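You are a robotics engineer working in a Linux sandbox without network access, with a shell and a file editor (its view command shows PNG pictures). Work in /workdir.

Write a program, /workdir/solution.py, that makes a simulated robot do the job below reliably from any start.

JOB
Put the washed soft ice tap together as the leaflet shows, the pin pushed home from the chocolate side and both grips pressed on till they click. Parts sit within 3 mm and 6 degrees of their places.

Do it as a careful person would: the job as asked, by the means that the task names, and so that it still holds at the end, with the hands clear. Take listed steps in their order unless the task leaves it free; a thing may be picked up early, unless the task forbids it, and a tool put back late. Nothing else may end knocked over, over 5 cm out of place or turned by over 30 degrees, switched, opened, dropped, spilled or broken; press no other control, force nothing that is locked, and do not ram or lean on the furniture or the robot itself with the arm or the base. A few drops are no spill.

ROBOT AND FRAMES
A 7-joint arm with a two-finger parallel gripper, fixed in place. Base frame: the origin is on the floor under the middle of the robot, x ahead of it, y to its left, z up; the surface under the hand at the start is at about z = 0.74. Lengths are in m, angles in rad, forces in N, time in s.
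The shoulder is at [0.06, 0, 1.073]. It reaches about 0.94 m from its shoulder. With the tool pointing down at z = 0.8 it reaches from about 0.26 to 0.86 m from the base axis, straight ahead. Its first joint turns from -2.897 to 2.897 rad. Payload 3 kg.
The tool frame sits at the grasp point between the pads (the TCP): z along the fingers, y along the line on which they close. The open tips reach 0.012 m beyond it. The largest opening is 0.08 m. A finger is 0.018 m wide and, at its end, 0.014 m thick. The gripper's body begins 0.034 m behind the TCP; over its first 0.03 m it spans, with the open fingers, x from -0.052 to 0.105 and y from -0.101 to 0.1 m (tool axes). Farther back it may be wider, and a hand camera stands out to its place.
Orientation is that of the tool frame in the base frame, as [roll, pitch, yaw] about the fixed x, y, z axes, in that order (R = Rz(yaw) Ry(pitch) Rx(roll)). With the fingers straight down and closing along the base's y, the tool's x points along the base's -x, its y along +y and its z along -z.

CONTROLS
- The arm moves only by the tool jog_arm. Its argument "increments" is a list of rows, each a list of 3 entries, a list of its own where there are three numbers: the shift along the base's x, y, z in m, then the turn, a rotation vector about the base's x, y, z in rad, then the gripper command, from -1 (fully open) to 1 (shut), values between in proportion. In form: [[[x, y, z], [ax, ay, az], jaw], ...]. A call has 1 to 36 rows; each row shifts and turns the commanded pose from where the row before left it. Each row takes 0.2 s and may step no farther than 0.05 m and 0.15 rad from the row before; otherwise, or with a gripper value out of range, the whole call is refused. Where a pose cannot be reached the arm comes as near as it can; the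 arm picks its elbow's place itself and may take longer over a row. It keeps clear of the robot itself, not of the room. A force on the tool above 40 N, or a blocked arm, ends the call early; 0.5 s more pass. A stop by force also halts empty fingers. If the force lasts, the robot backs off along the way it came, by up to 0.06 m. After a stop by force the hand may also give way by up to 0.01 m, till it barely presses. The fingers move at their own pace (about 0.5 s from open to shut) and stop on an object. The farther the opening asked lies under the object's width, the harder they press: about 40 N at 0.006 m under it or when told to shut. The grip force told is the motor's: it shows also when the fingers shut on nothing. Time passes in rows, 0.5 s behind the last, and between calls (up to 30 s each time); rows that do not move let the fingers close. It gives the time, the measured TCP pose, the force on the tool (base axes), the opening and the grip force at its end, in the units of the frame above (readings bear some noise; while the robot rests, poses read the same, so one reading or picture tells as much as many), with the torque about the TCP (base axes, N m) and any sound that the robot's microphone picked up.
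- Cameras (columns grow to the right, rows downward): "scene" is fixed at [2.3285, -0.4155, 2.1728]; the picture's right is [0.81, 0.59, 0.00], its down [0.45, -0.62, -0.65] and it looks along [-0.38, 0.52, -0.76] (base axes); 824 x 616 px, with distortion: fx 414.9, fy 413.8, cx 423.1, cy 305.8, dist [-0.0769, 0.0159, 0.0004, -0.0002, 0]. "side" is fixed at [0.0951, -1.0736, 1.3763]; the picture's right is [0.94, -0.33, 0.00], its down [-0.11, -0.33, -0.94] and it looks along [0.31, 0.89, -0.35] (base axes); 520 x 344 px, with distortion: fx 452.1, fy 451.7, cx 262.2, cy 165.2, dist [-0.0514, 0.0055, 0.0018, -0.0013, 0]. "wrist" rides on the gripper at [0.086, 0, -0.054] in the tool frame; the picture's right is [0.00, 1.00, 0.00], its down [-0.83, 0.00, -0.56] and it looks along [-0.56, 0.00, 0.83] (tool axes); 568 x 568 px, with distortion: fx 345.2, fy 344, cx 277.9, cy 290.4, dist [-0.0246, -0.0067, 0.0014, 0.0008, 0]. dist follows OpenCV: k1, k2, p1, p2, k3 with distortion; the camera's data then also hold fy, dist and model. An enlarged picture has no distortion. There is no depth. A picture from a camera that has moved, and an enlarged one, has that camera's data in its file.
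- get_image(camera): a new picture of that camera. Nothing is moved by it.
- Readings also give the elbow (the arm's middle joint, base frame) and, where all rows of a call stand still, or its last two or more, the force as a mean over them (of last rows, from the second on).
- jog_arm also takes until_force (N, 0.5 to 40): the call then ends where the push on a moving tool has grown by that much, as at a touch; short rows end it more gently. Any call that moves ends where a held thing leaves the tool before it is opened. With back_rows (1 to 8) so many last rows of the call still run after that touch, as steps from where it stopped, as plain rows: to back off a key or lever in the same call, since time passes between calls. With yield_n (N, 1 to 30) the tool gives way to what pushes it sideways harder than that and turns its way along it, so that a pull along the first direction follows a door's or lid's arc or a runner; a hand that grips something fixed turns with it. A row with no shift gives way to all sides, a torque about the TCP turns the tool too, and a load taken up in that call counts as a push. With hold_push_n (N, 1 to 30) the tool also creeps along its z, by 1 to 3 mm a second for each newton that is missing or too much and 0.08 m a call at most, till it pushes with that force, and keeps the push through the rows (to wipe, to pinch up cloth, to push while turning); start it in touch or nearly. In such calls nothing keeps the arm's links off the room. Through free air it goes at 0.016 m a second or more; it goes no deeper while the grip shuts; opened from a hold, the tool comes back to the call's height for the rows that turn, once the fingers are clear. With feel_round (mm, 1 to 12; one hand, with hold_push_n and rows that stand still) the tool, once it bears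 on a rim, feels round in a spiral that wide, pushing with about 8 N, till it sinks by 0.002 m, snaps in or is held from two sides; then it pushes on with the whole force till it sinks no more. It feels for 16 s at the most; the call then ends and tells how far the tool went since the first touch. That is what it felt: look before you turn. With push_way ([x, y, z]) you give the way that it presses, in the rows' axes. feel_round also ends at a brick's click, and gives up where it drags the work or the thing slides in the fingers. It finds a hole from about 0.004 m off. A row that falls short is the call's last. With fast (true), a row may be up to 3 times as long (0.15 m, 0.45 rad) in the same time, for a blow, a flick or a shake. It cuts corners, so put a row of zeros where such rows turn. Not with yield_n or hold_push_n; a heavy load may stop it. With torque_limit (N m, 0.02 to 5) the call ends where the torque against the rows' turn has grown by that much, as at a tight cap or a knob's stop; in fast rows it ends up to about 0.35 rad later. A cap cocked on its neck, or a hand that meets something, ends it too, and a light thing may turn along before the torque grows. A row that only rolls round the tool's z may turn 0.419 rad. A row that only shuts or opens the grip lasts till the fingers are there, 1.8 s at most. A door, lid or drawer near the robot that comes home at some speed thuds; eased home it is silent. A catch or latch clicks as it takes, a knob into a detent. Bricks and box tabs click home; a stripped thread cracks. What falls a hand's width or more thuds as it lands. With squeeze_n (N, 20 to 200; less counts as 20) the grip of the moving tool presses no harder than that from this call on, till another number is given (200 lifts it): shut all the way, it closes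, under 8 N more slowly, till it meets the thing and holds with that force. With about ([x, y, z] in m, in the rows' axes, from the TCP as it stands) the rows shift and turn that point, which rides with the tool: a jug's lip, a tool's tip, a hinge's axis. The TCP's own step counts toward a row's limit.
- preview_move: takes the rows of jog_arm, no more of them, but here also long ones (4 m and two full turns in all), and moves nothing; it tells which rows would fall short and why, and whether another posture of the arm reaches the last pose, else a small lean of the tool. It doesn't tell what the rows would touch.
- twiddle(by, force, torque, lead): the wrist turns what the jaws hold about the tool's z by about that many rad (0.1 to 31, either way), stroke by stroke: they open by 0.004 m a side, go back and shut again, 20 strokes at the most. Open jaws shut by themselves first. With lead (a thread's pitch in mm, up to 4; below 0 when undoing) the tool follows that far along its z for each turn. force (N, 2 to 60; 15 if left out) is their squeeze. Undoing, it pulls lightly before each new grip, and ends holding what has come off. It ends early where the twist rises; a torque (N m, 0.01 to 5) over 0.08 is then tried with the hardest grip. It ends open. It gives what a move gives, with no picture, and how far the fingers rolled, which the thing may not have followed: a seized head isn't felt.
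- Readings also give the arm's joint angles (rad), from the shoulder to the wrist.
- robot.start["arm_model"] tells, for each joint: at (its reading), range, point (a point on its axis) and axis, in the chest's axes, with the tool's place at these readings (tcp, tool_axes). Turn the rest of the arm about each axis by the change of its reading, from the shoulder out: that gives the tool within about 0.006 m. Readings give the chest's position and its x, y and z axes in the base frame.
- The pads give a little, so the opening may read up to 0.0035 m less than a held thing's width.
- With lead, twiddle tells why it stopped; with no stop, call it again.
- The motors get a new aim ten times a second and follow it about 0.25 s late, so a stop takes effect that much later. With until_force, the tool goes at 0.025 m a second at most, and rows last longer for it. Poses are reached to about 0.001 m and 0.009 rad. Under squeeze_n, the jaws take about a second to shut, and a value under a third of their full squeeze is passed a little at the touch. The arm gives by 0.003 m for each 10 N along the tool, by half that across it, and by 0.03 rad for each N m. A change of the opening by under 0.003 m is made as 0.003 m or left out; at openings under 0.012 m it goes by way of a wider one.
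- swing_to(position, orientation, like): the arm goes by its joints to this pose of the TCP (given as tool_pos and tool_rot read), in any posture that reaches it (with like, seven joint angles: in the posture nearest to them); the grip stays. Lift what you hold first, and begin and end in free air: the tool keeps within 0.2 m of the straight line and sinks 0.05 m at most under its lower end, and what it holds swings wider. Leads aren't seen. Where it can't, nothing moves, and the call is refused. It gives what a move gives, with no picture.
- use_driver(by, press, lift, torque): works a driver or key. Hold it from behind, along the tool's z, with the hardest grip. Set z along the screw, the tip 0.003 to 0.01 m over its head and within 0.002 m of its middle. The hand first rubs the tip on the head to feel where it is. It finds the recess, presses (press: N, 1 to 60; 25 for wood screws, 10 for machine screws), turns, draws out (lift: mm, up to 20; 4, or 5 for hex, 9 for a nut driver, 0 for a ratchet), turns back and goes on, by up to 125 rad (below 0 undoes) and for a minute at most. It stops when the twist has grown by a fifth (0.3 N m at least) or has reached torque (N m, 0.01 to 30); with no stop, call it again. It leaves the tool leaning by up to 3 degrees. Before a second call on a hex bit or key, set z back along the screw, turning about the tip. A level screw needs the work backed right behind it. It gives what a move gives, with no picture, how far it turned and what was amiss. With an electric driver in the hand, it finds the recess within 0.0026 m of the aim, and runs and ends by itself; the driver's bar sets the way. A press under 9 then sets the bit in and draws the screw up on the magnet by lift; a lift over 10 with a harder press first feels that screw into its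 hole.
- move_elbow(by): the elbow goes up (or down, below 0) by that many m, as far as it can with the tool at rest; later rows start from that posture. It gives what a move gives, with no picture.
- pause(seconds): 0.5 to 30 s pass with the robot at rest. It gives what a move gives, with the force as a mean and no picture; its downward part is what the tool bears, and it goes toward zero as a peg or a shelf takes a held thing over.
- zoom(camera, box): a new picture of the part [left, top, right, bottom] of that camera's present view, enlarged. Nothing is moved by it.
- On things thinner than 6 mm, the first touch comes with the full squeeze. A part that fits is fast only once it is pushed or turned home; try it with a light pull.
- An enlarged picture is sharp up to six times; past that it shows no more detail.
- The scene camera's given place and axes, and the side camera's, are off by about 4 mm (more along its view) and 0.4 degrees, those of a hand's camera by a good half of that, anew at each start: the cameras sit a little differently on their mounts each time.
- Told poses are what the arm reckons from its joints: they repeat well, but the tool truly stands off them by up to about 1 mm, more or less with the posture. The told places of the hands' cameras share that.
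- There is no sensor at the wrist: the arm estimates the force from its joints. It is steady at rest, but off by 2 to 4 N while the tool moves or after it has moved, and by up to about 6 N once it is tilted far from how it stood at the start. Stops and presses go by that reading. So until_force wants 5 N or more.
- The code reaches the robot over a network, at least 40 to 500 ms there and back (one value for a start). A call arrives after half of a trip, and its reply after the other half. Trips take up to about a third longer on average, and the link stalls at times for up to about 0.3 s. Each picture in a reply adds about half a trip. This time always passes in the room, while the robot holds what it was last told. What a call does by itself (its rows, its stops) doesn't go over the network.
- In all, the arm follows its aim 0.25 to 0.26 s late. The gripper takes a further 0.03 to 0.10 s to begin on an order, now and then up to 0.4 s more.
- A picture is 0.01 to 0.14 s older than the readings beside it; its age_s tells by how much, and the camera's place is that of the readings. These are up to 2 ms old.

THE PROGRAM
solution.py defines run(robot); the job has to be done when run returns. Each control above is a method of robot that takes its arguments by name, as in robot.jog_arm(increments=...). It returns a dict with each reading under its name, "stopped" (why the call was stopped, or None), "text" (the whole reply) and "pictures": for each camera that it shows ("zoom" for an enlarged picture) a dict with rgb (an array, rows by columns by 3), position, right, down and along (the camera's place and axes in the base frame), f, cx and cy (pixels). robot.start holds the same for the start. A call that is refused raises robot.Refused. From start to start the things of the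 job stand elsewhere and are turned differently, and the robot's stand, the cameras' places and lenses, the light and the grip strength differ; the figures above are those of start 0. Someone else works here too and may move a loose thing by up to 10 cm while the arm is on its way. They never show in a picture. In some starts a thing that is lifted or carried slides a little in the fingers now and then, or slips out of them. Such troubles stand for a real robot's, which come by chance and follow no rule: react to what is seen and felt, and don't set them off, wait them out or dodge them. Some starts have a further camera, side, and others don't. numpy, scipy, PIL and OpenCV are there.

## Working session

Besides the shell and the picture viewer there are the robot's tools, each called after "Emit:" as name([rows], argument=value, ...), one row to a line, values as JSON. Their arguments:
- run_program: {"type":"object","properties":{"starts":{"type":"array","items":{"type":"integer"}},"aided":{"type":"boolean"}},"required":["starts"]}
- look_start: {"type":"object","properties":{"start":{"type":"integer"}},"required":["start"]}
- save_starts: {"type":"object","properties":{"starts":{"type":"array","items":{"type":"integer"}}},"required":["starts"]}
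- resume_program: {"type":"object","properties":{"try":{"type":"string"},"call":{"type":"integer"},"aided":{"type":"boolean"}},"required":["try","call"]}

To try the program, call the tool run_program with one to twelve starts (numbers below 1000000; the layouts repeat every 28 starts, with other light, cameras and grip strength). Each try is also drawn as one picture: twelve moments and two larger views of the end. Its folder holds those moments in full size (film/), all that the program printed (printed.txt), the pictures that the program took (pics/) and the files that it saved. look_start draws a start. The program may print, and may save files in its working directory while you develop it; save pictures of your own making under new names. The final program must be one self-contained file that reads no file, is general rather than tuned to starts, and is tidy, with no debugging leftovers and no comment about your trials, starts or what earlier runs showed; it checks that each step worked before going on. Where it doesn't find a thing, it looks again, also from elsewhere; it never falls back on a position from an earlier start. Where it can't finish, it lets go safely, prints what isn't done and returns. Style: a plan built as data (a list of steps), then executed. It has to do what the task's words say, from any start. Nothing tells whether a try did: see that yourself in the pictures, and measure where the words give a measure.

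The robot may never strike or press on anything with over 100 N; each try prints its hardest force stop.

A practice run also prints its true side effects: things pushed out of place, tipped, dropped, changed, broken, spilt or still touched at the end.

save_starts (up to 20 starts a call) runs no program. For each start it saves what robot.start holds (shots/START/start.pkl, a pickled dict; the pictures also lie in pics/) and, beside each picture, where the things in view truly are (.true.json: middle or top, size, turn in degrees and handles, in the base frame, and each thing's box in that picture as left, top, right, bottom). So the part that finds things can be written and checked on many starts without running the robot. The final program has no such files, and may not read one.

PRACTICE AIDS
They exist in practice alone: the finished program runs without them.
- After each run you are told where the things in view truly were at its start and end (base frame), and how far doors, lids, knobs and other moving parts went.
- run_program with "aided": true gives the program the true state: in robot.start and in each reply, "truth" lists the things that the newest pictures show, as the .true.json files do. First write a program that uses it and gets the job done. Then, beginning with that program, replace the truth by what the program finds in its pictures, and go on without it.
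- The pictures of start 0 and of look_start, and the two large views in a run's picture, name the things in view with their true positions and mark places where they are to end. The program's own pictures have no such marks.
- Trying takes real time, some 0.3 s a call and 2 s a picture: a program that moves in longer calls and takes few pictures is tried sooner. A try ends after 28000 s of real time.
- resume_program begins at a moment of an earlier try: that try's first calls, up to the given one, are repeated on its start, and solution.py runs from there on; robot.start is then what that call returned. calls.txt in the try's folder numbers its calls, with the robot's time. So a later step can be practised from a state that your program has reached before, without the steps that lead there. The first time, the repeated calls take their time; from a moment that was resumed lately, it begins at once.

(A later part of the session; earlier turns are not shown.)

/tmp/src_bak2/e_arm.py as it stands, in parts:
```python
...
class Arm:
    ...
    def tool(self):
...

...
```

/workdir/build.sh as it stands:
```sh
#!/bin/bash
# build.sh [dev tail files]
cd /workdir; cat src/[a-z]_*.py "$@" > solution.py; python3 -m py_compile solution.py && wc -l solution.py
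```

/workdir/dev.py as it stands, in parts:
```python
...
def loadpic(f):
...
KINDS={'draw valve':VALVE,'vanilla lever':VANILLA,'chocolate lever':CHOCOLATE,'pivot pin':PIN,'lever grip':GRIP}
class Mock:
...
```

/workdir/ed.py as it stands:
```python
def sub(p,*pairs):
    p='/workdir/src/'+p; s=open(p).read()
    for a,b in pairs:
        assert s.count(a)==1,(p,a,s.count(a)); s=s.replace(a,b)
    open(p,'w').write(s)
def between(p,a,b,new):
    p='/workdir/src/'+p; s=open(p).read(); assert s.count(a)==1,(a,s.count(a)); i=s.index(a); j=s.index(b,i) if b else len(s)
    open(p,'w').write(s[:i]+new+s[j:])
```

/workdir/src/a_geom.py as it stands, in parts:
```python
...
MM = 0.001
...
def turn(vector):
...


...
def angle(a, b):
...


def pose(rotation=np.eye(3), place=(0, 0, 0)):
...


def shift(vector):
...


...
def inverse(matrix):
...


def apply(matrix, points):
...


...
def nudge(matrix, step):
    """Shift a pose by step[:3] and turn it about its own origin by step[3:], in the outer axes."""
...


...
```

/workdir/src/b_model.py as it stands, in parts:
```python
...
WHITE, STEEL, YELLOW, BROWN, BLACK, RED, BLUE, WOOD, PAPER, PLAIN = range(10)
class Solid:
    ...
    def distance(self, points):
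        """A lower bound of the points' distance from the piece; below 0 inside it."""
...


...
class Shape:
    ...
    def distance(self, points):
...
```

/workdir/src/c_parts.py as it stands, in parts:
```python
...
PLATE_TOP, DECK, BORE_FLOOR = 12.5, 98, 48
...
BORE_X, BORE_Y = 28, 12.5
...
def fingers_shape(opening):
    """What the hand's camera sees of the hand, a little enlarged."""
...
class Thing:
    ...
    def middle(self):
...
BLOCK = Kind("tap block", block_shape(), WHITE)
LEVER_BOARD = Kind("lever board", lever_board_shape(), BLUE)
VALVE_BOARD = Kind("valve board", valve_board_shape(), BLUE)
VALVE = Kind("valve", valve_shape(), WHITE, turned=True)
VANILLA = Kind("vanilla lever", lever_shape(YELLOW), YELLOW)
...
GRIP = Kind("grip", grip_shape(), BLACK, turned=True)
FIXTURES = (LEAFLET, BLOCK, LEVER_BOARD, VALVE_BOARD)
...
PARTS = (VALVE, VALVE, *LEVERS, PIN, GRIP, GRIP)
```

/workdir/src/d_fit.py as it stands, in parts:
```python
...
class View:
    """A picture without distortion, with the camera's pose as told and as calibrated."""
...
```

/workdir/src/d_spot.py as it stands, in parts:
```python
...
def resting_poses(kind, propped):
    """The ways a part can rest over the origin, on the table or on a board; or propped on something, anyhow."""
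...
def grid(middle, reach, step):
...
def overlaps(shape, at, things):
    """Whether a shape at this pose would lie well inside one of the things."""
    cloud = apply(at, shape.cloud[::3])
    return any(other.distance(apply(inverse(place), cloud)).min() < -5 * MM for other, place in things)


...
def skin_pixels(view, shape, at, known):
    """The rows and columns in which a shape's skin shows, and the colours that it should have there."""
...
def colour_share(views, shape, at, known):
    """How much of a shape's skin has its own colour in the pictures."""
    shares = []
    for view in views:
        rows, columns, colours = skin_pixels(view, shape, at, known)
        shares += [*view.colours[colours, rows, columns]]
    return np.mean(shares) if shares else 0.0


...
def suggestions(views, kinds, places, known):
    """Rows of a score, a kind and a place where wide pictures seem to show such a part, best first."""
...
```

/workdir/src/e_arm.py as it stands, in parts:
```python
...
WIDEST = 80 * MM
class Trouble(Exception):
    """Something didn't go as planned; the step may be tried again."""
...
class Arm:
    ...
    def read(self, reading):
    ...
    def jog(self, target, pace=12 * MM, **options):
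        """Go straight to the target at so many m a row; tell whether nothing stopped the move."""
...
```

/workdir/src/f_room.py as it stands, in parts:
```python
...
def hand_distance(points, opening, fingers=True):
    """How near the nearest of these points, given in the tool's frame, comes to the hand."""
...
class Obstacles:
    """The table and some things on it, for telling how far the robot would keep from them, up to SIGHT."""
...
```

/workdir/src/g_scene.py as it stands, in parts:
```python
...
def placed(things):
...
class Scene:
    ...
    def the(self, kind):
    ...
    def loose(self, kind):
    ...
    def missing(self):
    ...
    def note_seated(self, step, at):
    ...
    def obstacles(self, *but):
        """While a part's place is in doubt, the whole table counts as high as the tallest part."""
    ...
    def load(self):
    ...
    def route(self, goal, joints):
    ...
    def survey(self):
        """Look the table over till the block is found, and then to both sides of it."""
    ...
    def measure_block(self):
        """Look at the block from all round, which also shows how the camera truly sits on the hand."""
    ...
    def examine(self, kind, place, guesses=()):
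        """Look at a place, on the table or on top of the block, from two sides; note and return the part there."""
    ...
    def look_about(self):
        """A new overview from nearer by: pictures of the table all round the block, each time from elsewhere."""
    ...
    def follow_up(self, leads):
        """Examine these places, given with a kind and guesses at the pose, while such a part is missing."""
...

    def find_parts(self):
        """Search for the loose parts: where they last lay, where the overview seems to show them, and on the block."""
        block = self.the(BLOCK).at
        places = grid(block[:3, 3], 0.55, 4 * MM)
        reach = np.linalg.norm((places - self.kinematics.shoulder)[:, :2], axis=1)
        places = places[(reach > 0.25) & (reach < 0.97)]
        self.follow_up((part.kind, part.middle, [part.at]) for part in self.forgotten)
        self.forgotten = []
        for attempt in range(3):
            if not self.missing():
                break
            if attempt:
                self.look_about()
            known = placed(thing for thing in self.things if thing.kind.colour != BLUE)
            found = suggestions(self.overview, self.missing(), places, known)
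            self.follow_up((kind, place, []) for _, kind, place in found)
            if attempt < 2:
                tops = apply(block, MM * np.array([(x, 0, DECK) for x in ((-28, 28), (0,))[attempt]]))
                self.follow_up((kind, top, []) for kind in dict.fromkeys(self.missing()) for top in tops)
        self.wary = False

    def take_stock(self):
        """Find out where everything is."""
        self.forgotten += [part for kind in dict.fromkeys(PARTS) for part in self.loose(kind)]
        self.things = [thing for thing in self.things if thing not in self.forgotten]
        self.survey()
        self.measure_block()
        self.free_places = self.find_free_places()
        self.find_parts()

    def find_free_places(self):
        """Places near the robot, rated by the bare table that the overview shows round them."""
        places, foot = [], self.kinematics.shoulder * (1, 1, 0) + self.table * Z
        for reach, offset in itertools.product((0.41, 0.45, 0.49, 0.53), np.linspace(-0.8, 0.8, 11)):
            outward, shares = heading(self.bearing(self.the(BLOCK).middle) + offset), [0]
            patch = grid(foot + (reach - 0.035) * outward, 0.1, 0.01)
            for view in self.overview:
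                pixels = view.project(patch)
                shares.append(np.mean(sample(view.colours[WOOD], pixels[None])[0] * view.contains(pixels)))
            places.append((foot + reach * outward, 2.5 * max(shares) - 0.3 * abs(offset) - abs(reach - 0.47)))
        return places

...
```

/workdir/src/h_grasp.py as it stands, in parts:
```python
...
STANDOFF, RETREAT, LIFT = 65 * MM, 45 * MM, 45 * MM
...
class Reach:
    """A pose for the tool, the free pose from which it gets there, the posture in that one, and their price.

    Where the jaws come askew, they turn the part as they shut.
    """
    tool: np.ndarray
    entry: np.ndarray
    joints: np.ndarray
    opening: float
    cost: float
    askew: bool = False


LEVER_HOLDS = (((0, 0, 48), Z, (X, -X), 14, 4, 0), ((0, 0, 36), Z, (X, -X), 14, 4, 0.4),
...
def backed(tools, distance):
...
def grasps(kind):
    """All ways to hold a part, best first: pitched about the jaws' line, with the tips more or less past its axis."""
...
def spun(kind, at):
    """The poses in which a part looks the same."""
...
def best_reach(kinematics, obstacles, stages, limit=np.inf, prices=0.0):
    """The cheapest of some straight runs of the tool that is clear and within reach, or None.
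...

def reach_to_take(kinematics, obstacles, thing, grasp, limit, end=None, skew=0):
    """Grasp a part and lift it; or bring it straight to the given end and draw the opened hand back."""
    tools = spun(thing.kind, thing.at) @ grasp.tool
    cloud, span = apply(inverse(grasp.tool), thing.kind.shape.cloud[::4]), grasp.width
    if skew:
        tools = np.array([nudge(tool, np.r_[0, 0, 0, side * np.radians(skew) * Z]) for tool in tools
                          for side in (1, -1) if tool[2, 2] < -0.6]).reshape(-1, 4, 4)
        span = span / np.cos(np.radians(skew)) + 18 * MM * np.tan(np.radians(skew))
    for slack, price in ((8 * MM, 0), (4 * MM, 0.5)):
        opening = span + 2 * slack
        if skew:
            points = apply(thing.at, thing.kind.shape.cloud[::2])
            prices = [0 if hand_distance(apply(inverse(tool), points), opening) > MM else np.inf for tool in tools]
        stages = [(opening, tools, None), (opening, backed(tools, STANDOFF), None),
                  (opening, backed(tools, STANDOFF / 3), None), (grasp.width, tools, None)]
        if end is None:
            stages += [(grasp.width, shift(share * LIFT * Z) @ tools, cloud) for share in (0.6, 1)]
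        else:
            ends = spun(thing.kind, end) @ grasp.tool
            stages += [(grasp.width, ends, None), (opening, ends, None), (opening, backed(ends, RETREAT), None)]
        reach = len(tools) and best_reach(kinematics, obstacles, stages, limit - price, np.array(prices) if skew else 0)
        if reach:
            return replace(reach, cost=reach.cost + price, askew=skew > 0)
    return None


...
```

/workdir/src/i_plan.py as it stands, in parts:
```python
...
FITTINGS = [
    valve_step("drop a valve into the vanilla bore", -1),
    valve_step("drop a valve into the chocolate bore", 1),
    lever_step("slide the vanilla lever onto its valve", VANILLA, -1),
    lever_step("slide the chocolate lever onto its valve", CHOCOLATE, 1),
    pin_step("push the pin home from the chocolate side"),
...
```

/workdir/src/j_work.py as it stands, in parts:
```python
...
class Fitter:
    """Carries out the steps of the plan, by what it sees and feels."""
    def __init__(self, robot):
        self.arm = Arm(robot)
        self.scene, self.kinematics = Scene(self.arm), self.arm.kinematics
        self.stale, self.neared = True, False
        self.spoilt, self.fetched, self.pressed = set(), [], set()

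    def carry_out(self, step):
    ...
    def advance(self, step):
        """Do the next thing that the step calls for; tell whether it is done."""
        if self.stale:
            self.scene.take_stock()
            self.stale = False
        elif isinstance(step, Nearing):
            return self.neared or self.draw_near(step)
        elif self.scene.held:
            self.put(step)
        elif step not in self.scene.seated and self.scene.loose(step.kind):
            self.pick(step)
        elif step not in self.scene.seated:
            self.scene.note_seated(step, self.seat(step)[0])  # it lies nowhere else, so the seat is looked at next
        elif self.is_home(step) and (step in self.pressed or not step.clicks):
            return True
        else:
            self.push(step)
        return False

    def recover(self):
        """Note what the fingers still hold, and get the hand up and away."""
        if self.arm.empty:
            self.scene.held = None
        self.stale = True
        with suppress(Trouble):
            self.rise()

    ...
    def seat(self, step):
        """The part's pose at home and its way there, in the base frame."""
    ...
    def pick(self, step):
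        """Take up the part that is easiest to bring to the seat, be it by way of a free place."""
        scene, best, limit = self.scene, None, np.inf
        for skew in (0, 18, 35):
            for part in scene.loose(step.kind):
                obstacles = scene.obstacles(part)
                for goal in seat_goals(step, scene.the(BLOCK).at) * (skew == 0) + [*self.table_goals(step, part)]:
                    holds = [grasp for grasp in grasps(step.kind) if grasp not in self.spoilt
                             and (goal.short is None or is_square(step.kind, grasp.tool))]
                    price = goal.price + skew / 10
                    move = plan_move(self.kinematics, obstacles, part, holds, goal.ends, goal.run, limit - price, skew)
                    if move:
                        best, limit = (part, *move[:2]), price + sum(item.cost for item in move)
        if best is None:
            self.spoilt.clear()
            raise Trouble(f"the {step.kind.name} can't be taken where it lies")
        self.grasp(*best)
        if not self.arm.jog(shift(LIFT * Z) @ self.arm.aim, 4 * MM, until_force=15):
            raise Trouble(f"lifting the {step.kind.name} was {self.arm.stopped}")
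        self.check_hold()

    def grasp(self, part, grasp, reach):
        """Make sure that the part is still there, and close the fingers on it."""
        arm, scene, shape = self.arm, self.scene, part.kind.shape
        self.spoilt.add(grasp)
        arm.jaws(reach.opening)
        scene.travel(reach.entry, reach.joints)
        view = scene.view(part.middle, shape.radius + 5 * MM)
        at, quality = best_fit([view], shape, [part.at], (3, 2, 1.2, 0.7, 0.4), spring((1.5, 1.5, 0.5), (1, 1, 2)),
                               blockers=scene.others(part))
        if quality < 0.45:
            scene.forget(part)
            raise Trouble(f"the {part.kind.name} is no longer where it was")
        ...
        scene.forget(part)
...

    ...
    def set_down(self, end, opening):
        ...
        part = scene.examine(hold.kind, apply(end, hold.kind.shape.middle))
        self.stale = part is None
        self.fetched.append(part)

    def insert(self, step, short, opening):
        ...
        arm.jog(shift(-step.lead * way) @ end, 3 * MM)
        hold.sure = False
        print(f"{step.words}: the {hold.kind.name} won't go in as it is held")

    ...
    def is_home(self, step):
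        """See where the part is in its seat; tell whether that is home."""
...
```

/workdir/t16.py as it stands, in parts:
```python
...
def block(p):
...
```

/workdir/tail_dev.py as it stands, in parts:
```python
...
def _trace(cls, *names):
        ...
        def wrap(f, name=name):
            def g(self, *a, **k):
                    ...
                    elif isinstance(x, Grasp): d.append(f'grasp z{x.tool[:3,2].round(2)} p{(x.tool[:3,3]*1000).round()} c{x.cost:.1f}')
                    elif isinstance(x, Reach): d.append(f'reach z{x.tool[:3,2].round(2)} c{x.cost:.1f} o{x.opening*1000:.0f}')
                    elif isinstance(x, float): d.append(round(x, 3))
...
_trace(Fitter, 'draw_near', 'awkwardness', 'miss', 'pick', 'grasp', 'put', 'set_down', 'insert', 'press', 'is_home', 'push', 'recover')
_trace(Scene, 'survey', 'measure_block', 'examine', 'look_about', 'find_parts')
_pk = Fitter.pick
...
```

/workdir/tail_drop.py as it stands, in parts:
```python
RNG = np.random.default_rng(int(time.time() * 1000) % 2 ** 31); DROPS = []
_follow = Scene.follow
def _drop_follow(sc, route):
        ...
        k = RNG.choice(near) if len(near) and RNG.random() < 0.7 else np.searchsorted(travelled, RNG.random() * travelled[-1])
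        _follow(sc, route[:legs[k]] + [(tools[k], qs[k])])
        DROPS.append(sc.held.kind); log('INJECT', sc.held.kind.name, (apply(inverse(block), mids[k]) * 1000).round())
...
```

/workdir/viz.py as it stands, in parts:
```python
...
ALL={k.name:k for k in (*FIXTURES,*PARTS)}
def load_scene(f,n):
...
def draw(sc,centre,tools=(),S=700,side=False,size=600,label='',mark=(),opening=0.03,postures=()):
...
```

```bash
cd /workdir && cp -r src /tmp/src_bak7
python3 - <<'EOF'
from ed import *
sub('d_spot.py',
('''    cloud = apply(at, shape.cloud[::3])
    return any(other''','''    cloud = apply(at, np.vstack([shape.cloud[::3], *(solid.middle for solid in shape.solids)]))
    return any(other'''),
('''    """How much of a shape's skin has its own colour in the pictures."""''',
 '''    """How much of a shape's skin has its own colour in the pictures; a mere glimpse of it counts for less."""'''),
('''    return np.mean(shares) if shares else 0.0
''','''    return np.sum(shares) / max(len(shares), 20 * len(views))
'''))
EOF
cat > t51.py <<'EOF'
from viz import *
import collections
class Fake(Scene):
    def __init__(s,e,files):
        s.things=[Thing(ALL[k],at) for k,at in e['things']]; s.table=e['table']; s.e=e; s.files=list(files); s.held=None; s.seated={}; s.used=[]
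    def look(s,*a,**k):
        if not s.files: raise Trouble('no more')
        v=View(loadpic(s.files.pop(0)),s.e['tint']); t=nudge(v.told,-s.e['bias']); v.pose=t@s.e['corr']
        v.blockers=[(fingers_shape(round(s.e['width'],3)),t@inverse(s.e['mount']))]; s.used.append(v); return v
def cases(d):
    E=pickle.load(open(d+'/examined.pkl','rb')); L=[l.split() for l in open(d+'/calls.txt')]; P=[int(l[0]) for l in L if l[-1] in('zoom','get_image')]
    F=[f for f in sorted(glob.glob(d+'/pics/*.png'),key=lambda f:int(os.path.basename(f).split('_')[0])) if not os.path.basename(f).startswith('000')]
    N=sorted(E)+[10**9]
    for n,m in zip(N,N[1:]):
        yield n,E[n],[f for f,p in zip(F,P) if n<p<=m][:2]
if __name__=='__main__':
  top=sys.argv[1]=='top'
  for d in sys.argv[2:]:
    out=[]
    for n,e,files in cases(d):
        if (e['place'][2]>e['table']+0.09)!=top: continue
        sc=Fake(e,files)
        try: r=sc.examine(ALL[e['kind']],e['place']); 
        except Trouble: out.append(f"{n}:more"); continue
        if r:
            T=[np.linalg.norm(np.array(t['centre'])-r.middle)*1000 for t in e['truth'] if KINDS.get(t['name']) is r.kind]
            known=placed(t for t in sc.things if t.kind.colour!=BLUE and t is not r)
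            out.append(f"{n}:{r.kind.name[:3]} e{min(T,default=999):.0f} c{colour_share(sc.used,r.kind.shape,r.at,known):.2f} n{sum(len(skin_pixels(v,r.kind.shape,r.at,known)[0]) for v in sc.used)}")
        else: out.append(f"-{len(sc.used)}")
    print(d[5:],*out,sep=' | ',flush=True)
EOF
time python3 t51.py top runs/027_start*
```

```text
027_start0 | -1 | -1 | -2
027_start13 | -1 | -2 | -1
027_start16 | -1 | -1 | -1
027_start17 | -1 | -1
027_start19 | -2 | -1 | -1
027_start2 | -1 | -1 | -1 | -1 | -1 | -1 | -1 | -1 | -1 | -1 | -1 | -1 | -1 | -1 | -1 | -1 | -1 | -1 | -1 | -1 | -1 | -1 | -1 | -1 | -1 | -1 | -1 | -1 | -1 | -1
027_start3 | -2 | -1
027_start4 | -2 | -1 | -2 | -2
027_start6 | -1 | -1 | -1
027_start7
027_start8
027_start9 | -1 | -1
real	2m7.630s
user	2m3.131s
sys	0m3.584s
```

```bash
cd /workdir && (python3 t51.py table runs/027_start{0,3,6} > /tmp/a.txt &  python3 t51.py table runs/027_start{8,9,13} > /tmp/b.txt; wait; cat /tmp/a.txt /tmp/b.txt | tr '|' '\n' | grep " e" | awk '{print $2,$3,$4}' | sort -k3.2 -n | head -8;  cat /tmp/a.txt /tmp/b.txt | tr '|' '\n' | grep " e" | awk '{print $1,$2,$3,$4}' | sort -k3 | head -8; cat /tmp/a.txt /tmp/b.txt | tr '|' '\n' | grep -c " e"; for s in 0 3 6 8 9 13; do grep "examine -> [a-z]" runs/027_start$s/log.txt; done | wc -l)
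```

```text
e0 c0.42 n137
e0 c0.51 n112
e0 c0.62 n150
e0 c0.74 n137
e0 c0.77 n131
e0 c0.80 n110
e0 c0.81 n111
e0 c0.81 n112
377:cho e1 c0.24 n113
41:val e1 c0.25 n126
276:cho e1 c0.31 n147
339:cho e2 c0.40 n129
338:cho e0 c0.42 n137
309:cho e1 c0.43 n155
294:cho e1 c0.49 n140
358:cho e0 c0.51 n112
160
160
```

```bash
cd /workdir && python3 - <<'EOF'
from ed import *
between('g_scene.py','    def find_parts(self):','    def find_free_places(self):','''    def find_parts(self):
        """Search for missing parts where the overview seems to show them."""
        places = grid(self.the(BLOCK).at[:3, 3], 0.55, 4 * MM)
        reach = np.linalg.norm((places - self.kinematics.shoulder)[:, :2], axis=1)
        known = placed(thing for thing in self.things if thing.kind.colour != BLUE)
        if self.missing():
            found = suggestions(self.overview, self.missing(), places[(reach > 0.25) & (reach < 0.97)], known)
            self.follow_up((kind, place, []) for _, kind, place in found)

    def search_farther(self):
        """Search for parts that are still missing: on top of the block, and all round it from nearer by."""
        for sides in ((-1, 1), (0,)):
            tops = apply(self.the(BLOCK).at, MM * np.array([(side * BORE_X, 0, DECK) for side in sides]))
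            self.follow_up((kind, top, []) for kind in dict.fromkeys(self.missing()) for top in tops)
            if self.missing():
                self.look_about()
                self.find_parts()
        self.wary = False

    def take_stock(self):
        """Find the big things anew, and the loose parts: first where they last lay."""
        self.forgotten += [part for kind in dict.fromkeys(PARTS) for part in self.loose(kind)]
        self.things = [thing for thing in self.things if thing not in self.forgotten]
        self.survey()
        self.measure_block()
        self.free_places = self.find_free_places()
        self.follow_up((part.kind, part.middle, [part.at]) for part in self.forgotten)
        self.forgotten = []
        self.find_parts()

''')
sub('j_work.py',
('''        self.stale, self.neared = True, False
        self.spoilt, self.fetched, self.pressed = set(), [], set()
''','''        self.stale, self.neared, self.balked = True, False, False
        self.spoilt, self.fetched, self.pressed, self.handled = set(), [], set(), set()
'''),
('''            self.scene.take_stock()
            self.stale = False
        elif''','''            self.take_stock()
        elif'''),
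('''        elif step not in self.scene.seated and self.scene.loose(step.kind):
            self.pick(step)
        elif step not in self.scene.seated:
            self.scene.note_seated(step, self.seat(step)[0])  # it lies nowhere else, so the seat is looked at next
''','''        elif step not in self.scene.seated:
            self.pick(step)
'''),
('''    def recover(self):''','''    def take_stock(self):
        """Find out where everything is; a part that has left the fingers may be in a seat."""
        scene = self.scene
        scene.take_stock()
        for step in FITTINGS:
            if step.kind in self.handled and step.kind in scene.missing() and step not in scene.seated:
                scene.note_seated(step, self.seat(step)[0])
                with suppress(Trouble):
                    self.is_home(step)
        scene.search_farther()
        self.stale = False

    def recover(self):'''),
('''        scene, best, limit = self.scene, None, np.inf
        for skew''','''        scene, best, limit = self.scene, None, np.inf
        if not scene.loose(step.kind):
            raise Trouble(f"the {step.kind.name} is nowhere to be seen")
        for skew'''),
('''        self.spoilt.add(grasp)
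''','''        self.spoilt.add(grasp)
        self.handled.add(part.kind)
'''),
('''        self.stale = part is None
''','''        self.stale, self.balked = part is None or self.balked, False
'''),
('''        hold.sure = False
        print(''','''        hold.sure, self.balked = False, True
        print('''))
EOF
cat ed.py; cat > t52.py <<'EOF'
from viz import *
F,sc=load_scene('runs/027_start7/scene218.pkl',7)
p=sc.loose(VANILLA)[0]; ob=sc.obstacles(p)
for name,o in (('all',ob),('none',Obstacles(sc.table,[]))):
  for skew in (0,18,35):
    ok=[(g,r) for g in grasps(VANILLA) for r in [reach_to_take(sc.kinematics,o,p,g,np.inf,skew=skew)] if r]
    print(name,skew,len(ok),[(g.tool[:3,3].round(3)*1000,r.tool[:3,2].round(2)) for g,r in ok[:3]])
EOF
python3 t52.py; ls runs/*/data.pkl | wc -l
```

```text
def sub(p,*pairs):
    p='/workdir/src/'+p; s=open(p).read()
    for a,b in pairs:
        assert s.count(a)==1,(p,a,s.count(a)); s=s.replace(a,b)
    open(p,'w').write(s)
def between(p,a,b,new):
    p='/workdir/src/'+p; s=open(p).read(); assert s.count(a)==1,(a,s.count(a)); i=s.index(a); j=s.index(b,i) if b else len(s)
    open(p,'w').write(s[:i]+new+s[j:])
all 0 0 []
all 18 0 []
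all 35 0 []
none 0 0 []
none 18 0 []
none 35 2 [(array([12.,  0., 30.]), array([ 0.53, -0.11, -0.84])), (array([12.,  0., 30.]), array([ 0.53, -0.11, -0.84]))]
13
```

```bash
cd /workdir && cat > t53.py <<'EOF'
from viz import *
from scipy.optimize import minimize
def layouts():
    L={}
    for f in sorted(glob.glob('runs/*/examined.pkl')):
        s=int(f.split('start')[1].split('/')[0])%28; E=pickle.load(open(f,'rb')); e=E[max(E)]
        th=[(k,at) for k,at in e['things'] if ALL[k] in FIXTURES]
        if len(th)==4: L[s]=(th,e['table'])
    return L
def top(things,P):
    h=np.zeros(len(P))
    for t in things:
        q=apply(inverse(t.at),P)
        for so in t.kind.shape.solids:
            if so.corners[:,2].max()>0.03: continue
            pl=so.planes[np.abs(so.planes[:,2])<0.1]
            inside=(q@pl[:,:3].T+pl[:,3]).max(1)<0
            h[inside]=np.maximum(h[inside],so.corners[:,2].max())
    return h
def settle(things,kind,at,table):
    cl=kind.shape.cloud[::2]-kind.shape.middle; com=kind.shape.cloud.mean(0)-kind.shape.middle; mid=apply(at,kind.shape.middle)
    def make(x):
        R=turn(np.r_[x,0])@at[:3,:3]; P=cl@R.T+mid; lift=(table+top(things,P)-P[:,2]).max()
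        return R,lift
    def f(x):
        R,lift=make(x); return lift+(R@com)[2]
    x=minimize(f,[0,0],method='Nelder-Mead',options=dict(initial_simplex=[[0,0],[.1,0],[0,.1]],xatol=0.005,fatol=1e-4)).x
    R,lift=make(x); return pose(R,mid+lift*Z)@shift(-kind.shape.middle)
if __name__=='__main__':
    L=layouts(); print(sorted(L)); rng=np.random.default_rng(1); out=[]
    while len(out)<400:
        s=rng.choice(sorted(L)); th,table=L[s]; things=[Thing(ALL[k],at) for k,at in th]; the={t.kind:t for t in things}
        i=rng.integers(7); step=FITTINGS[i]; kind=step.kind; block=the[BLOCK].at
        src=the[VALVE_BOARD if kind in (VALVE,GRIP) else LEVER_BOARD].at[:3,3]; dst=(block@step.home)[:3,3]-step.lead*block[:3,:3]@step.way
        p=src+min(rng.random()*1.3,1)*(dst-src)+rng.normal(0,0.055,3); p[2]=table
        R=resting_poses(kind,False); at=shift(p)@R[rng.integers(len(R))]
        if kind in (VALVE,GRIP) and abs(at[2,2])>0.9 and rng.random()<0.7: continue
        at=settle(things,kind,at,table); cl=apply(at,kind.shape.cloud)
        if any(t.kind.shape.distance(apply(inverse(t.at),cl)).min()<-1.5*MM for t in things): continue
        out.append(dict(s=int(s),i=int(i),at=at,th=th,table=table))
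    pickle.dump(out,open('drops.pkl','wb'))
EOF
time python3 t53.py
cat > t54.py <<'EOF'
from viz import *
def scene_of(c):
    F=Fitter(Mock(c['s'])); sc=F.scene; sc.things=[Thing(ALL[k],at) for k,at in c['th']]; sc.table=c['table']; sc.wary=False
    for st in FITTINGS[:c['i']]: sc.note_seated(st,F.seat(st)[0])
    p=Thing(FITTINGS[c['i']].kind,c['at']); sc.things.append(p); return F,sc,p
def first(sc,p,skews):
    ob=sc.obstacles(p)
    for skew in skews:
        for g in grasps(p.kind):
            r=reach_to_take(sc.kinematics,ob,p,g,np.inf,skew=skew)
            if r: return skew
if __name__=='__main__':
    D=pickle.load(open('drops.pkl','rb')); k=int(sys.argv[1]); res={}
    for n in range(k,len(D),2):
        F,sc,p=scene_of(D[n]); res[n]=first(sc,p,(0,18,35))
    pickle.dump(res,open(f'/tmp/res{k}.pkl','wb'))
EOF
time (python3 t54.py 0 & python3 t54.py 1; wait)
python3 - <<'EOF'
import pickle,collections
D=pickle.load(open('/workdir/drops.pkl','rb')); R={**pickle.load(open('/tmp/res0.pkl','rb')),**pickle.load(open('/tmp/res1.pkl','rb'))}
for i in range(7): print(i,collections.Counter(R[n] for n in R if D[n]['i']==i))
EOF
```

```text
[0, 2, 3, 4, 6, 7, 8, 9, 13, 16, 17, 19]
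0 Counter({0: 27, None: 11, 18: 10})
1 Counter({0: 43, 18: 4, None: 3, 35: 1})
2 Counter({0: 42, None: 11, 18: 5})
3 Counter({0: 50, None: 11, 18: 5, 35: 1})
4 Counter({0: 50, 18: 3, 35: 3, None: 1})
5 Counter({0: 47, None: 14})
6 Counter({0: 47, None: 8, 18: 3})
real	0m8.064s
user	0m8.038s
sys	0m0.063s

real	3m19.059s
user	5m56.803s
sys	0m0.412s
```

```bash
cd /workdir && cat > t55.py <<'EOF'
from t54 import *
D=pickle.load(open('drops.pkl','rb')); R={**pickle.load(open('/tmp/res0.pkl','rb')),**pickle.load(open('/tmp/res1.pkl','rb'))}
bad=[n for n in sorted(R) if R[n] is None]; ims=[]
for n in bad[:48]:
    F,sc,p=scene_of(D[n]); r=np.linalg.norm(p.middle[:2]-(0.06,0))
    im=draw(sc,p.middle,S=750,size=240,mark=[p]); cv2.putText(im,f"{n} r{r:.2f} t{np.degrees(angle(p.at[:3,2],Z)):.0f} z{(p.middle[2]-sc.table)*1000:.0f}",(3,14),0,0.5,(255,0,0),1); cv2.rectangle(im,(0,0),(239,239),(150,150,150)); ims.append(im)
while len(ims)%8: ims.append(ims[0]*0)
cv2.imwrite('v/a.png',np.vstack([np.hstack(ims[k:k+8]) for k in range(0,len(ims),8)]))
EOF
python3 t55.py
```

```text
(no output)
```

View /workdir/v/a.png

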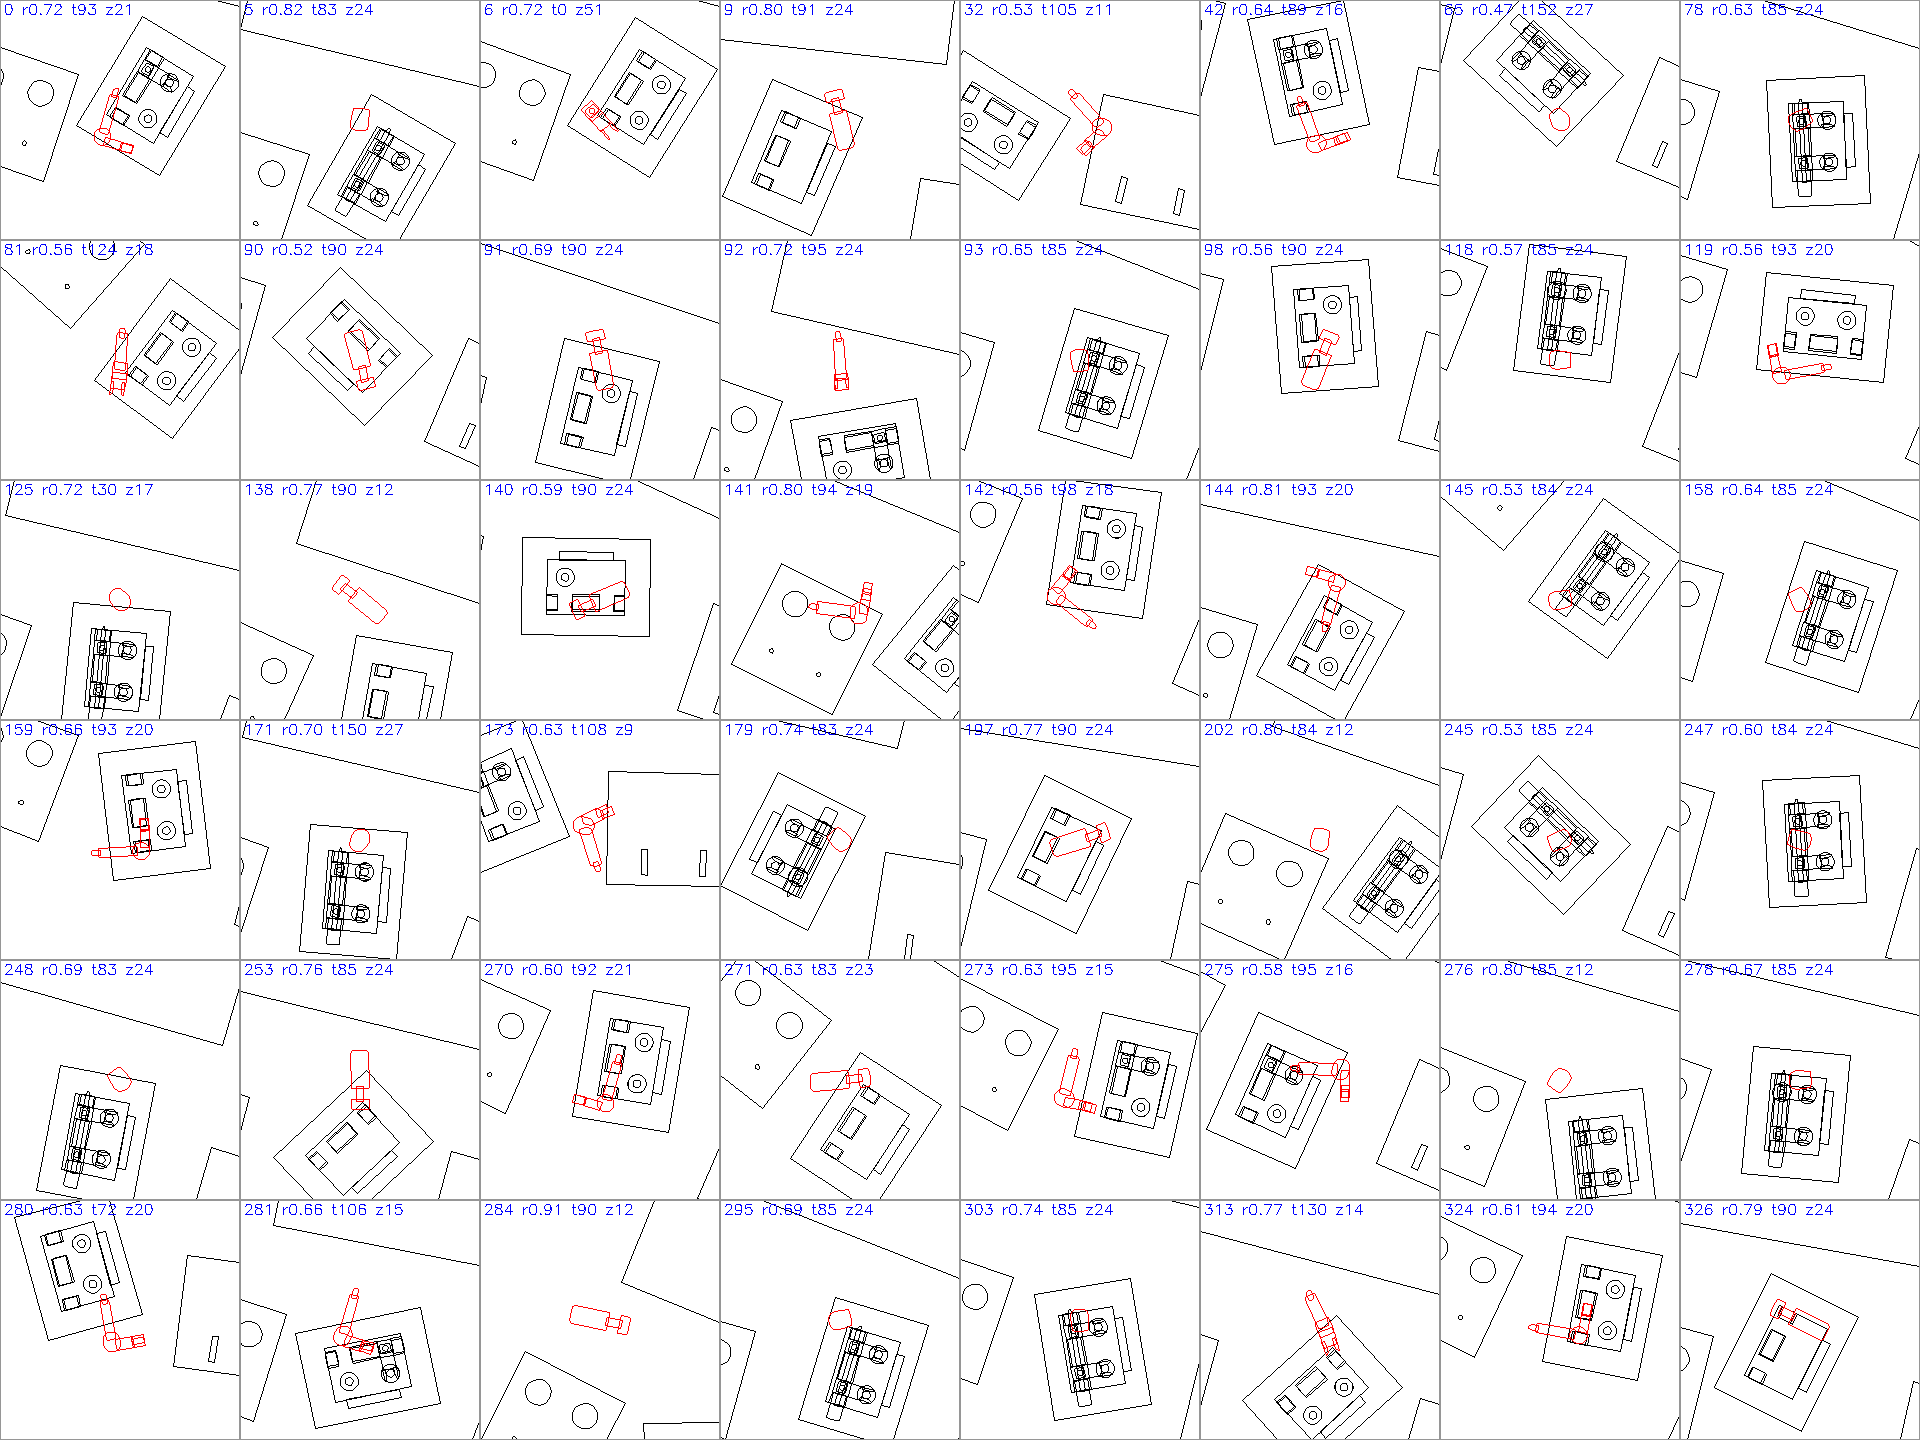

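```bash
cd /workdir && python3 - <<'EOF'
from ed import *
sub('h_grasp.py',
('''        tools = np.array([nudge(tool, np.r_[0, 0, 0, side * np.radians(skew) * Z]) for tool in tools
                          for side in (1, -1) if tool[2, 2] < -0.6]).reshape(-1, 4, 4)
''','''        tools = askew(tools, skew)
'''),
('''def reach_to_take(''','''def askew(tools, degrees):
    """Those poses that point down, with the jaws' line levelled, and turned about the vertical by up to this angle."""
    level = [nudge(tool, np.r_[0, 0, 0, tool[2, 1] * np.cross(Z, tool[:3, 1])]) for tool in tools
             if tool[2, 2] < -0.5 and abs(tool[2, 1]) < 0.5]
    return np.array([nudge(tool, np.r_[0, 0, 0, side * np.radians(degrees) * Z]) for tool in level
                     for side in (1, 0, -1)]).reshape(-1, 4, 4)


def reach_to_take('''))
EOF
cat > t56.py <<'EOF'
from t54 import *
D=pickle.load(open('drops.pkl','rb')); R={**pickle.load(open('/tmp/res0.pkl','rb')),**pickle.load(open('/tmp/res1.pkl','rb'))}
def under(n):
    F,sc,p=scene_of(D[n]); q=apply(inverse(sc.the(BLOCK).at),apply(p.at,p.kind.shape.cloud))/MM
    return np.mean((abs(q[:,0])<52)&(abs(q[:,1])<37))
bad=[n for n in sorted(R) if R[n] is None and under(n)<0.1]
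print(len(bad),sum(under(n)<0.1 for n in R))
for n in bad[int(sys.argv[1])::2]:
    F,sc,p=scene_of(D[n]); print(n,p.kind.name[:3],first(sc,p,(18,35)),end=' | ')
F,sc=load_scene('runs/027_start7/scene218.pkl',7); print('s7',first(sc,sc.loose(VANILLA)[0],(18,35)))
EOF
time (python3 t56.py 0 & python3 t56.py 1; wait)
```

```text
32 365
5 gri None | 9 val None | 65 gri None | 92 cho None | 119 van None | 138 val None | 142 van None | 173 cho 18 | 248 gri None | 271 val None | 276 gri None | 284 val None | 313 van None | 331 val None | 356 pin None | 380 cho None | s7 None
32 365
0 cho None | 6 van None | 32 van 18 | 81 van None | 118 gri None | 125 gri None | 141 cho 18 | 171 gri None | 202 gri None | 253 val None | 273 cho None | 280 van 35 | 295 gri None | 327 gri None | 355 gri None | 366 cho None | s7 None
real	1m14.089s
user	2m8.667s
sys	0m2.083s
```

```bash
cd /workdir && cat > t57.py <<'EOF'
from t54 import *
D=pickle.load(open('drops.pkl','rb'))
bad=[5,9,65,92,119,138,142,248,271,276,284,313,331,356,380,0,6,81,118,125,171,202,253,273,295,327,355,366,'s7']
def take(kinematics, obstacles, thing, grasp, skew, slack, lift, stand):
    tools = spun(thing.kind, thing.at) @ grasp.tool; span=grasp.width; prices=0
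    cloud=apply(inverse(grasp.tool), thing.kind.shape.cloud[::4])
    if skew:
        tools=askew(tools,skew); span = span / np.cos(np.radians(skew)) + 18 * MM * np.tan(np.radians(skew))
    tools=tools[tools[:,2,2]<0]
    if not len(tools): return
    opening=span+2*slack
    if skew:
        points = apply(thing.at, thing.kind.shape.cloud[::2]); prices = np.array([0 if hand_distance(apply(inverse(tool), points), opening) > MM else np.inf for tool in tools])
    stages = [(opening, tools, None), (opening, backed(tools, stand), None),(opening, backed(tools, stand / 3), None), (grasp.width, tools, None)]
    if lift=='up': stages += [(grasp.width, shift(share * LIFT * Z) @ tools, cloud) for share in (0.6, 1)]
    if lift=='back': stages += [(grasp.width, backed(tools,share*stand), cloud) for share in (0.5, 1)]
    return best_reach(kinematics, obstacles, stages, np.inf, prices)
for n in bad[int(sys.argv[1])::2]:
    if n=='s7': F,sc=load_scene('runs/027_start7/scene218.pkl',7); p=sc.loose(VANILLA)[0]
    else: F,sc,p=scene_of(D[n])
    ob=sc.obstacles(p); out=[]
    for name,a in (('back',(4*MM,'back',STANDOFF)),('slack',(2*MM,'up',STANDOFF)),('nolift',(2*MM,'',30*MM))):
        if any(take(sc.kinematics,ob,p,g,skew,*a) for skew in (0,18,35) for g in grasps(p.kind)): out.append(name)
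    print(n,p.kind.name[:3],*out,end=' | ',flush=True)
EOF
time (python3 t57.py 0 & python3 t57.py 1; wait)
```

```text
9 val | 92 cho | 138 val | 5 gri | 65 gri back nolift | 119 van | 142 van | 271 val back nolift | 284 val | 248 gri | 331 val | 380 cho | 6 van back nolift | 276 gri | 313 van | 356 pin | 0 cho | 118 gri back nolift | 81 van nolift | 171 gri | 125 gri | 253 val | 295 gri back nolift | 202 gri | 273 cho | 355 gri | s7 van | 327 gri | 366 cho back nolift | 
real	1m48.351s
user	3m27.744s
sys	0m0.251s
```

```bash
cd /workdir && python3 - <<'EOF'
from ed import *
sub('h_grasp.py',
('''    Where the jaws come askew, they turn the part as they shut.
''','''    Where the jaws come askew, they turn the part as they shut. A part under a ledge is drawn out, not lifted.
'''),
('''    askew: bool = False
''','''    askew: bool = False
    drawn: bool = False
'''),
('if tool[2, 2] < -0.5 and abs(tool[2, 1]) < 0.5]','if tool[2, 2] < -0.25 and abs(tool[2, 1]) < 0.5]'),
('''    for slack, price in ((8 * MM, 0), (4 * MM, 0.5)):
''','''    for slack, drawn, price in [(8 * MM, False, 0), (4 * MM, False, 0.5)] + [(4 * MM, True, 1.5)] * (skew > 0):
'''),
('''        if end is None:
            stages += [(grasp.width, shift''','''        if drawn:
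            stages += [(grasp.width, backed(tools, share * STANDOFF), cloud) for share in (0.5, 1)]
        elif end is None:
            stages += [(grasp.width, shift'''),
('askew=skew > 0)','askew=skew > 0, drawn=drawn)'))
sub('j_work.py',
('''        self.grasp(*best)
        if not self.arm.jog(shift(LIFT * Z) @ self.arm.aim, 4 * MM, until_force=15):
''','''        part, grasp, reach = best
        self.grasp(part, grasp, reach)
        clear = backed(self.arm.aim, STANDOFF) if reach.drawn else shift(LIFT * Z) @ self.arm.aim
        if not self.arm.jog(clear, 4 * MM, until_force=15):
'''))
EOF
time (python3 t56.py 0 & python3 t56.py 1; wait)
```

```text
32 365
5 gri None | 9 val None | 65 gri 18 | 92 cho None | 119 van None | 138 val None | 142 van None | 173 cho 18 | 248 gri None | 271 val 18 | 276 gri None | 284 val None | 313 van None | 331 val None | 356 pin None | 380 cho None | s7 None
32 365
0 cho None | 6 van 18 | 32 van 18 | 81 van None | 118 gri 18 | 125 gri None | 141 cho 18 | 171 gri None | 202 gri None | 253 val None | 273 cho None | 280 van 18 | 295 gri 18 | 327 gri None | 355 gri None | 366 cho 18 | s7 None
real	1m38.395s
user	2m58.358s
sys	0m2.873s
```

```bash
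cd /workdir && sed -i 's/^bad=.*; ims=\[\]/bad=[5,9,92,119,138,142,248,276,284,313,331,356,380,0,81,125,171,202,253,273,327,355]; ims=[]/; s/S=750,size=240/S=750,size=300/; s/239,239/299,299/; s/%8/%6/; s/k+8/k+6/; s/len(ims),8/len(ims),6/' t55.py && python3 t55.py
```

```text
(no output)
```

View /workdir/v/a.png

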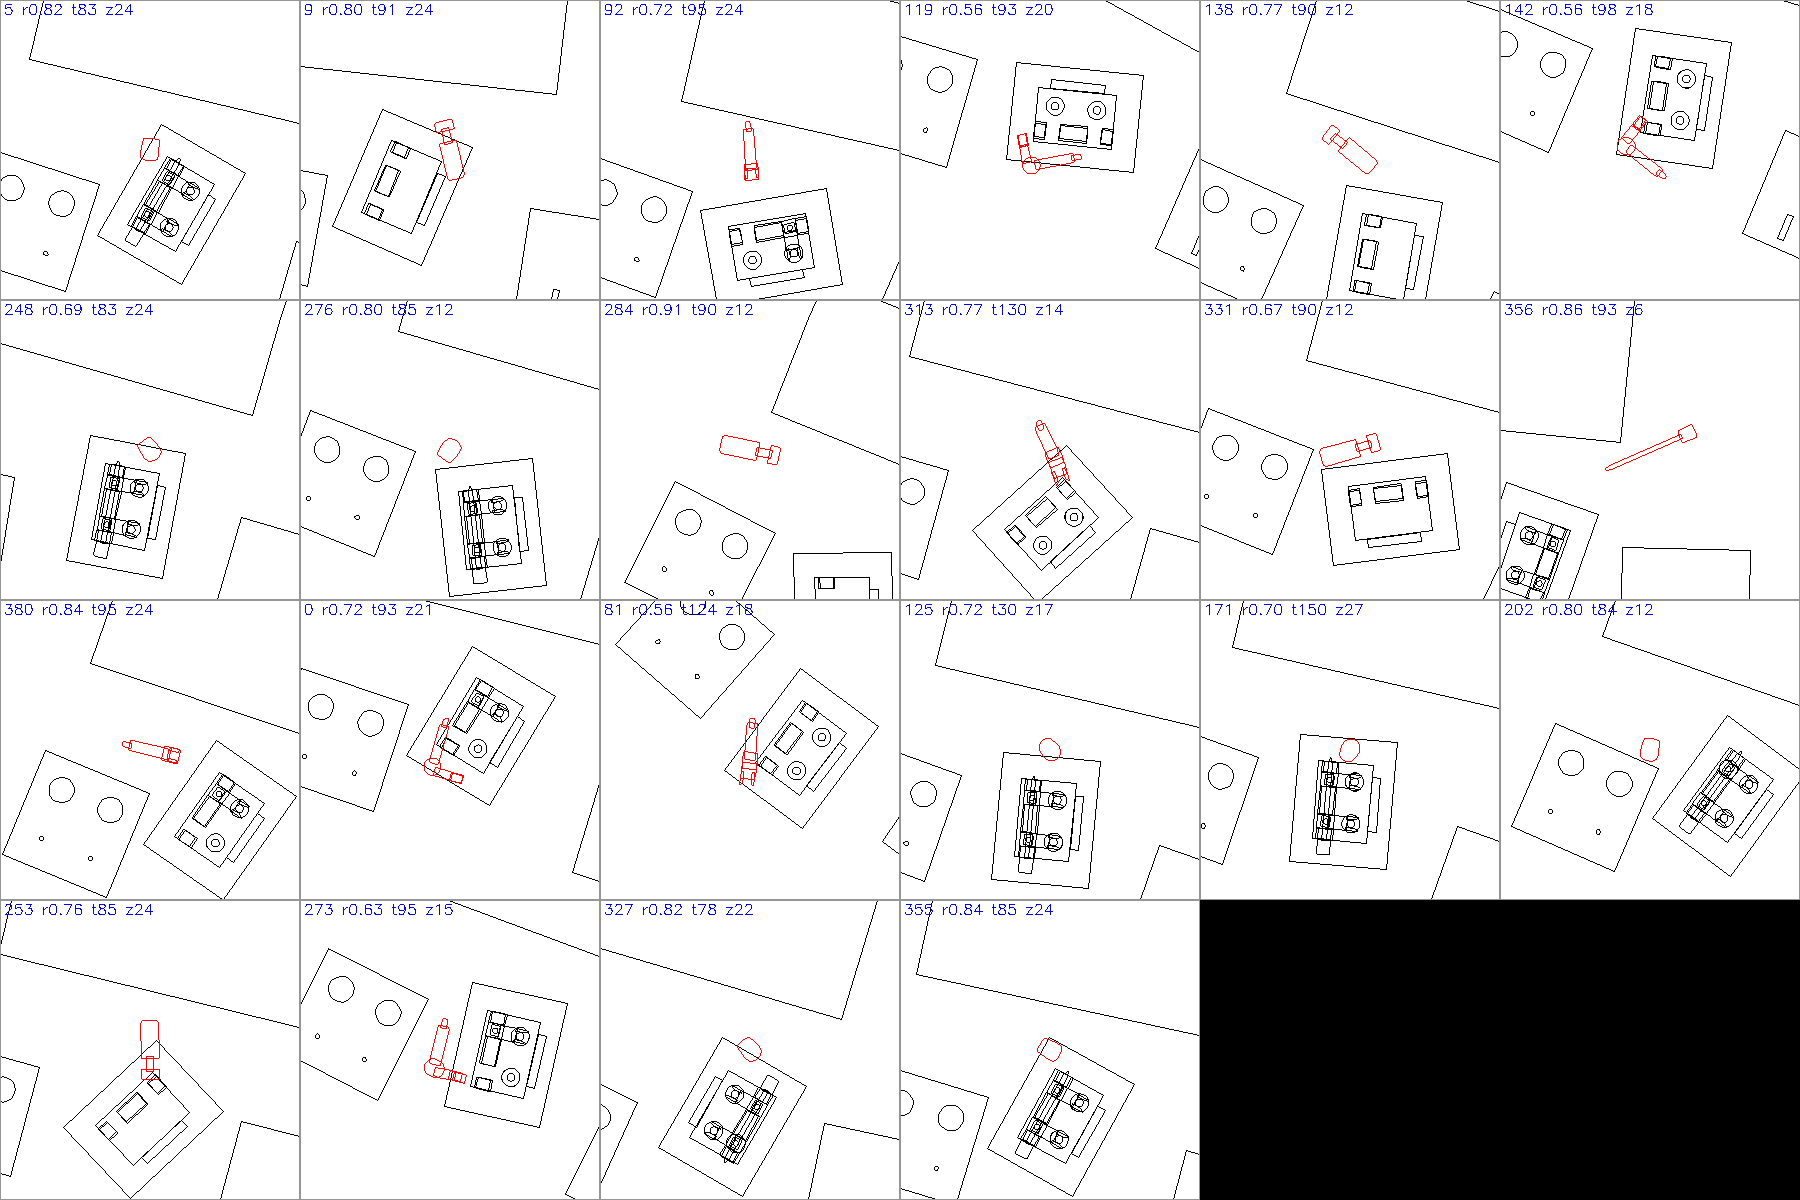

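```bash
cd /workdir && python3 - <<'EOF'
from ed import *
sub('j_work.py',('for skew in (0, 18, 35):','for skew in (0, 18, 35, 55):'))
sub('h_grasp.py',('        opening = span + 2 * slack\n','        opening = min(span + 2 * slack, WIDEST)\n'))
EOF
cat > t58.py <<'EOF'
from t54 import *
D=pickle.load(open('drops.pkl','rb'))
bad=[5,9,92,119,138,142,248,276,284,313,331,356,380,0,81,125,171,202,253,273,327,355,'s7']
for n in bad[int(sys.argv[1])::2]:
    if n=='s7': F,sc=load_scene('runs/027_start7/scene218.pkl',7); p=sc.loose(VANILLA)[0]
    else: F,sc,p=scene_of(D[n])
    print(n,p.kind.name[:3],first(sc,p,(55,)),end=' | ')
EOF
time (python3 t58.py 0 & python3 t58.py 1; wait)
```

```text
9 val None | 119 van None | 142 van None | 276 gri None | 313 van None | 356 pin 55 | 0 cho None | 125 gri None | 202 gri None | 273 cho 55 | 355 gri None | 5 gri None | 92 cho 55 | 138 val 55 | 248 gri None | 284 val None | 331 val None | 380 cho 55 | 81 van None | 171 gri None | 253 val None | 327 gri None | s7 van None | 
real	0m38.236s
user	1m14.077s
sys	0m0.162s
```

```bash
cd /workdir && python3 - <<'EOF'
s=open('tail_drop.py').read()
s=s.replace("        _follow(sc, route[:legs[k]]","        if RNG.random() < 0.25: k = len(qs) - 1\n        _follow(sc, route[:legs[k]]")
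open('tail_drop.py','w').write(s)
s=open('tail_dev.py').read()
s=s.replace("'look_about', 'find_parts')","'look_about', 'find_parts', 'search_farther')").replace("o{x.opening*1000:.0f}')","o{x.opening*1000:.0f}' + ' askew' * x.askew + ' drawn' * x.drawn)")
open('tail_dev.py','w').write(s)
EOF
./build.sh tail_spy.py tail_dev.py tail_drop.py; df -h /workdir | tail -1; du -sh runs
```

```text
2372 solution.py
/dev/vda        252G  5.3G   76G   7% /
3.7G	runs
```

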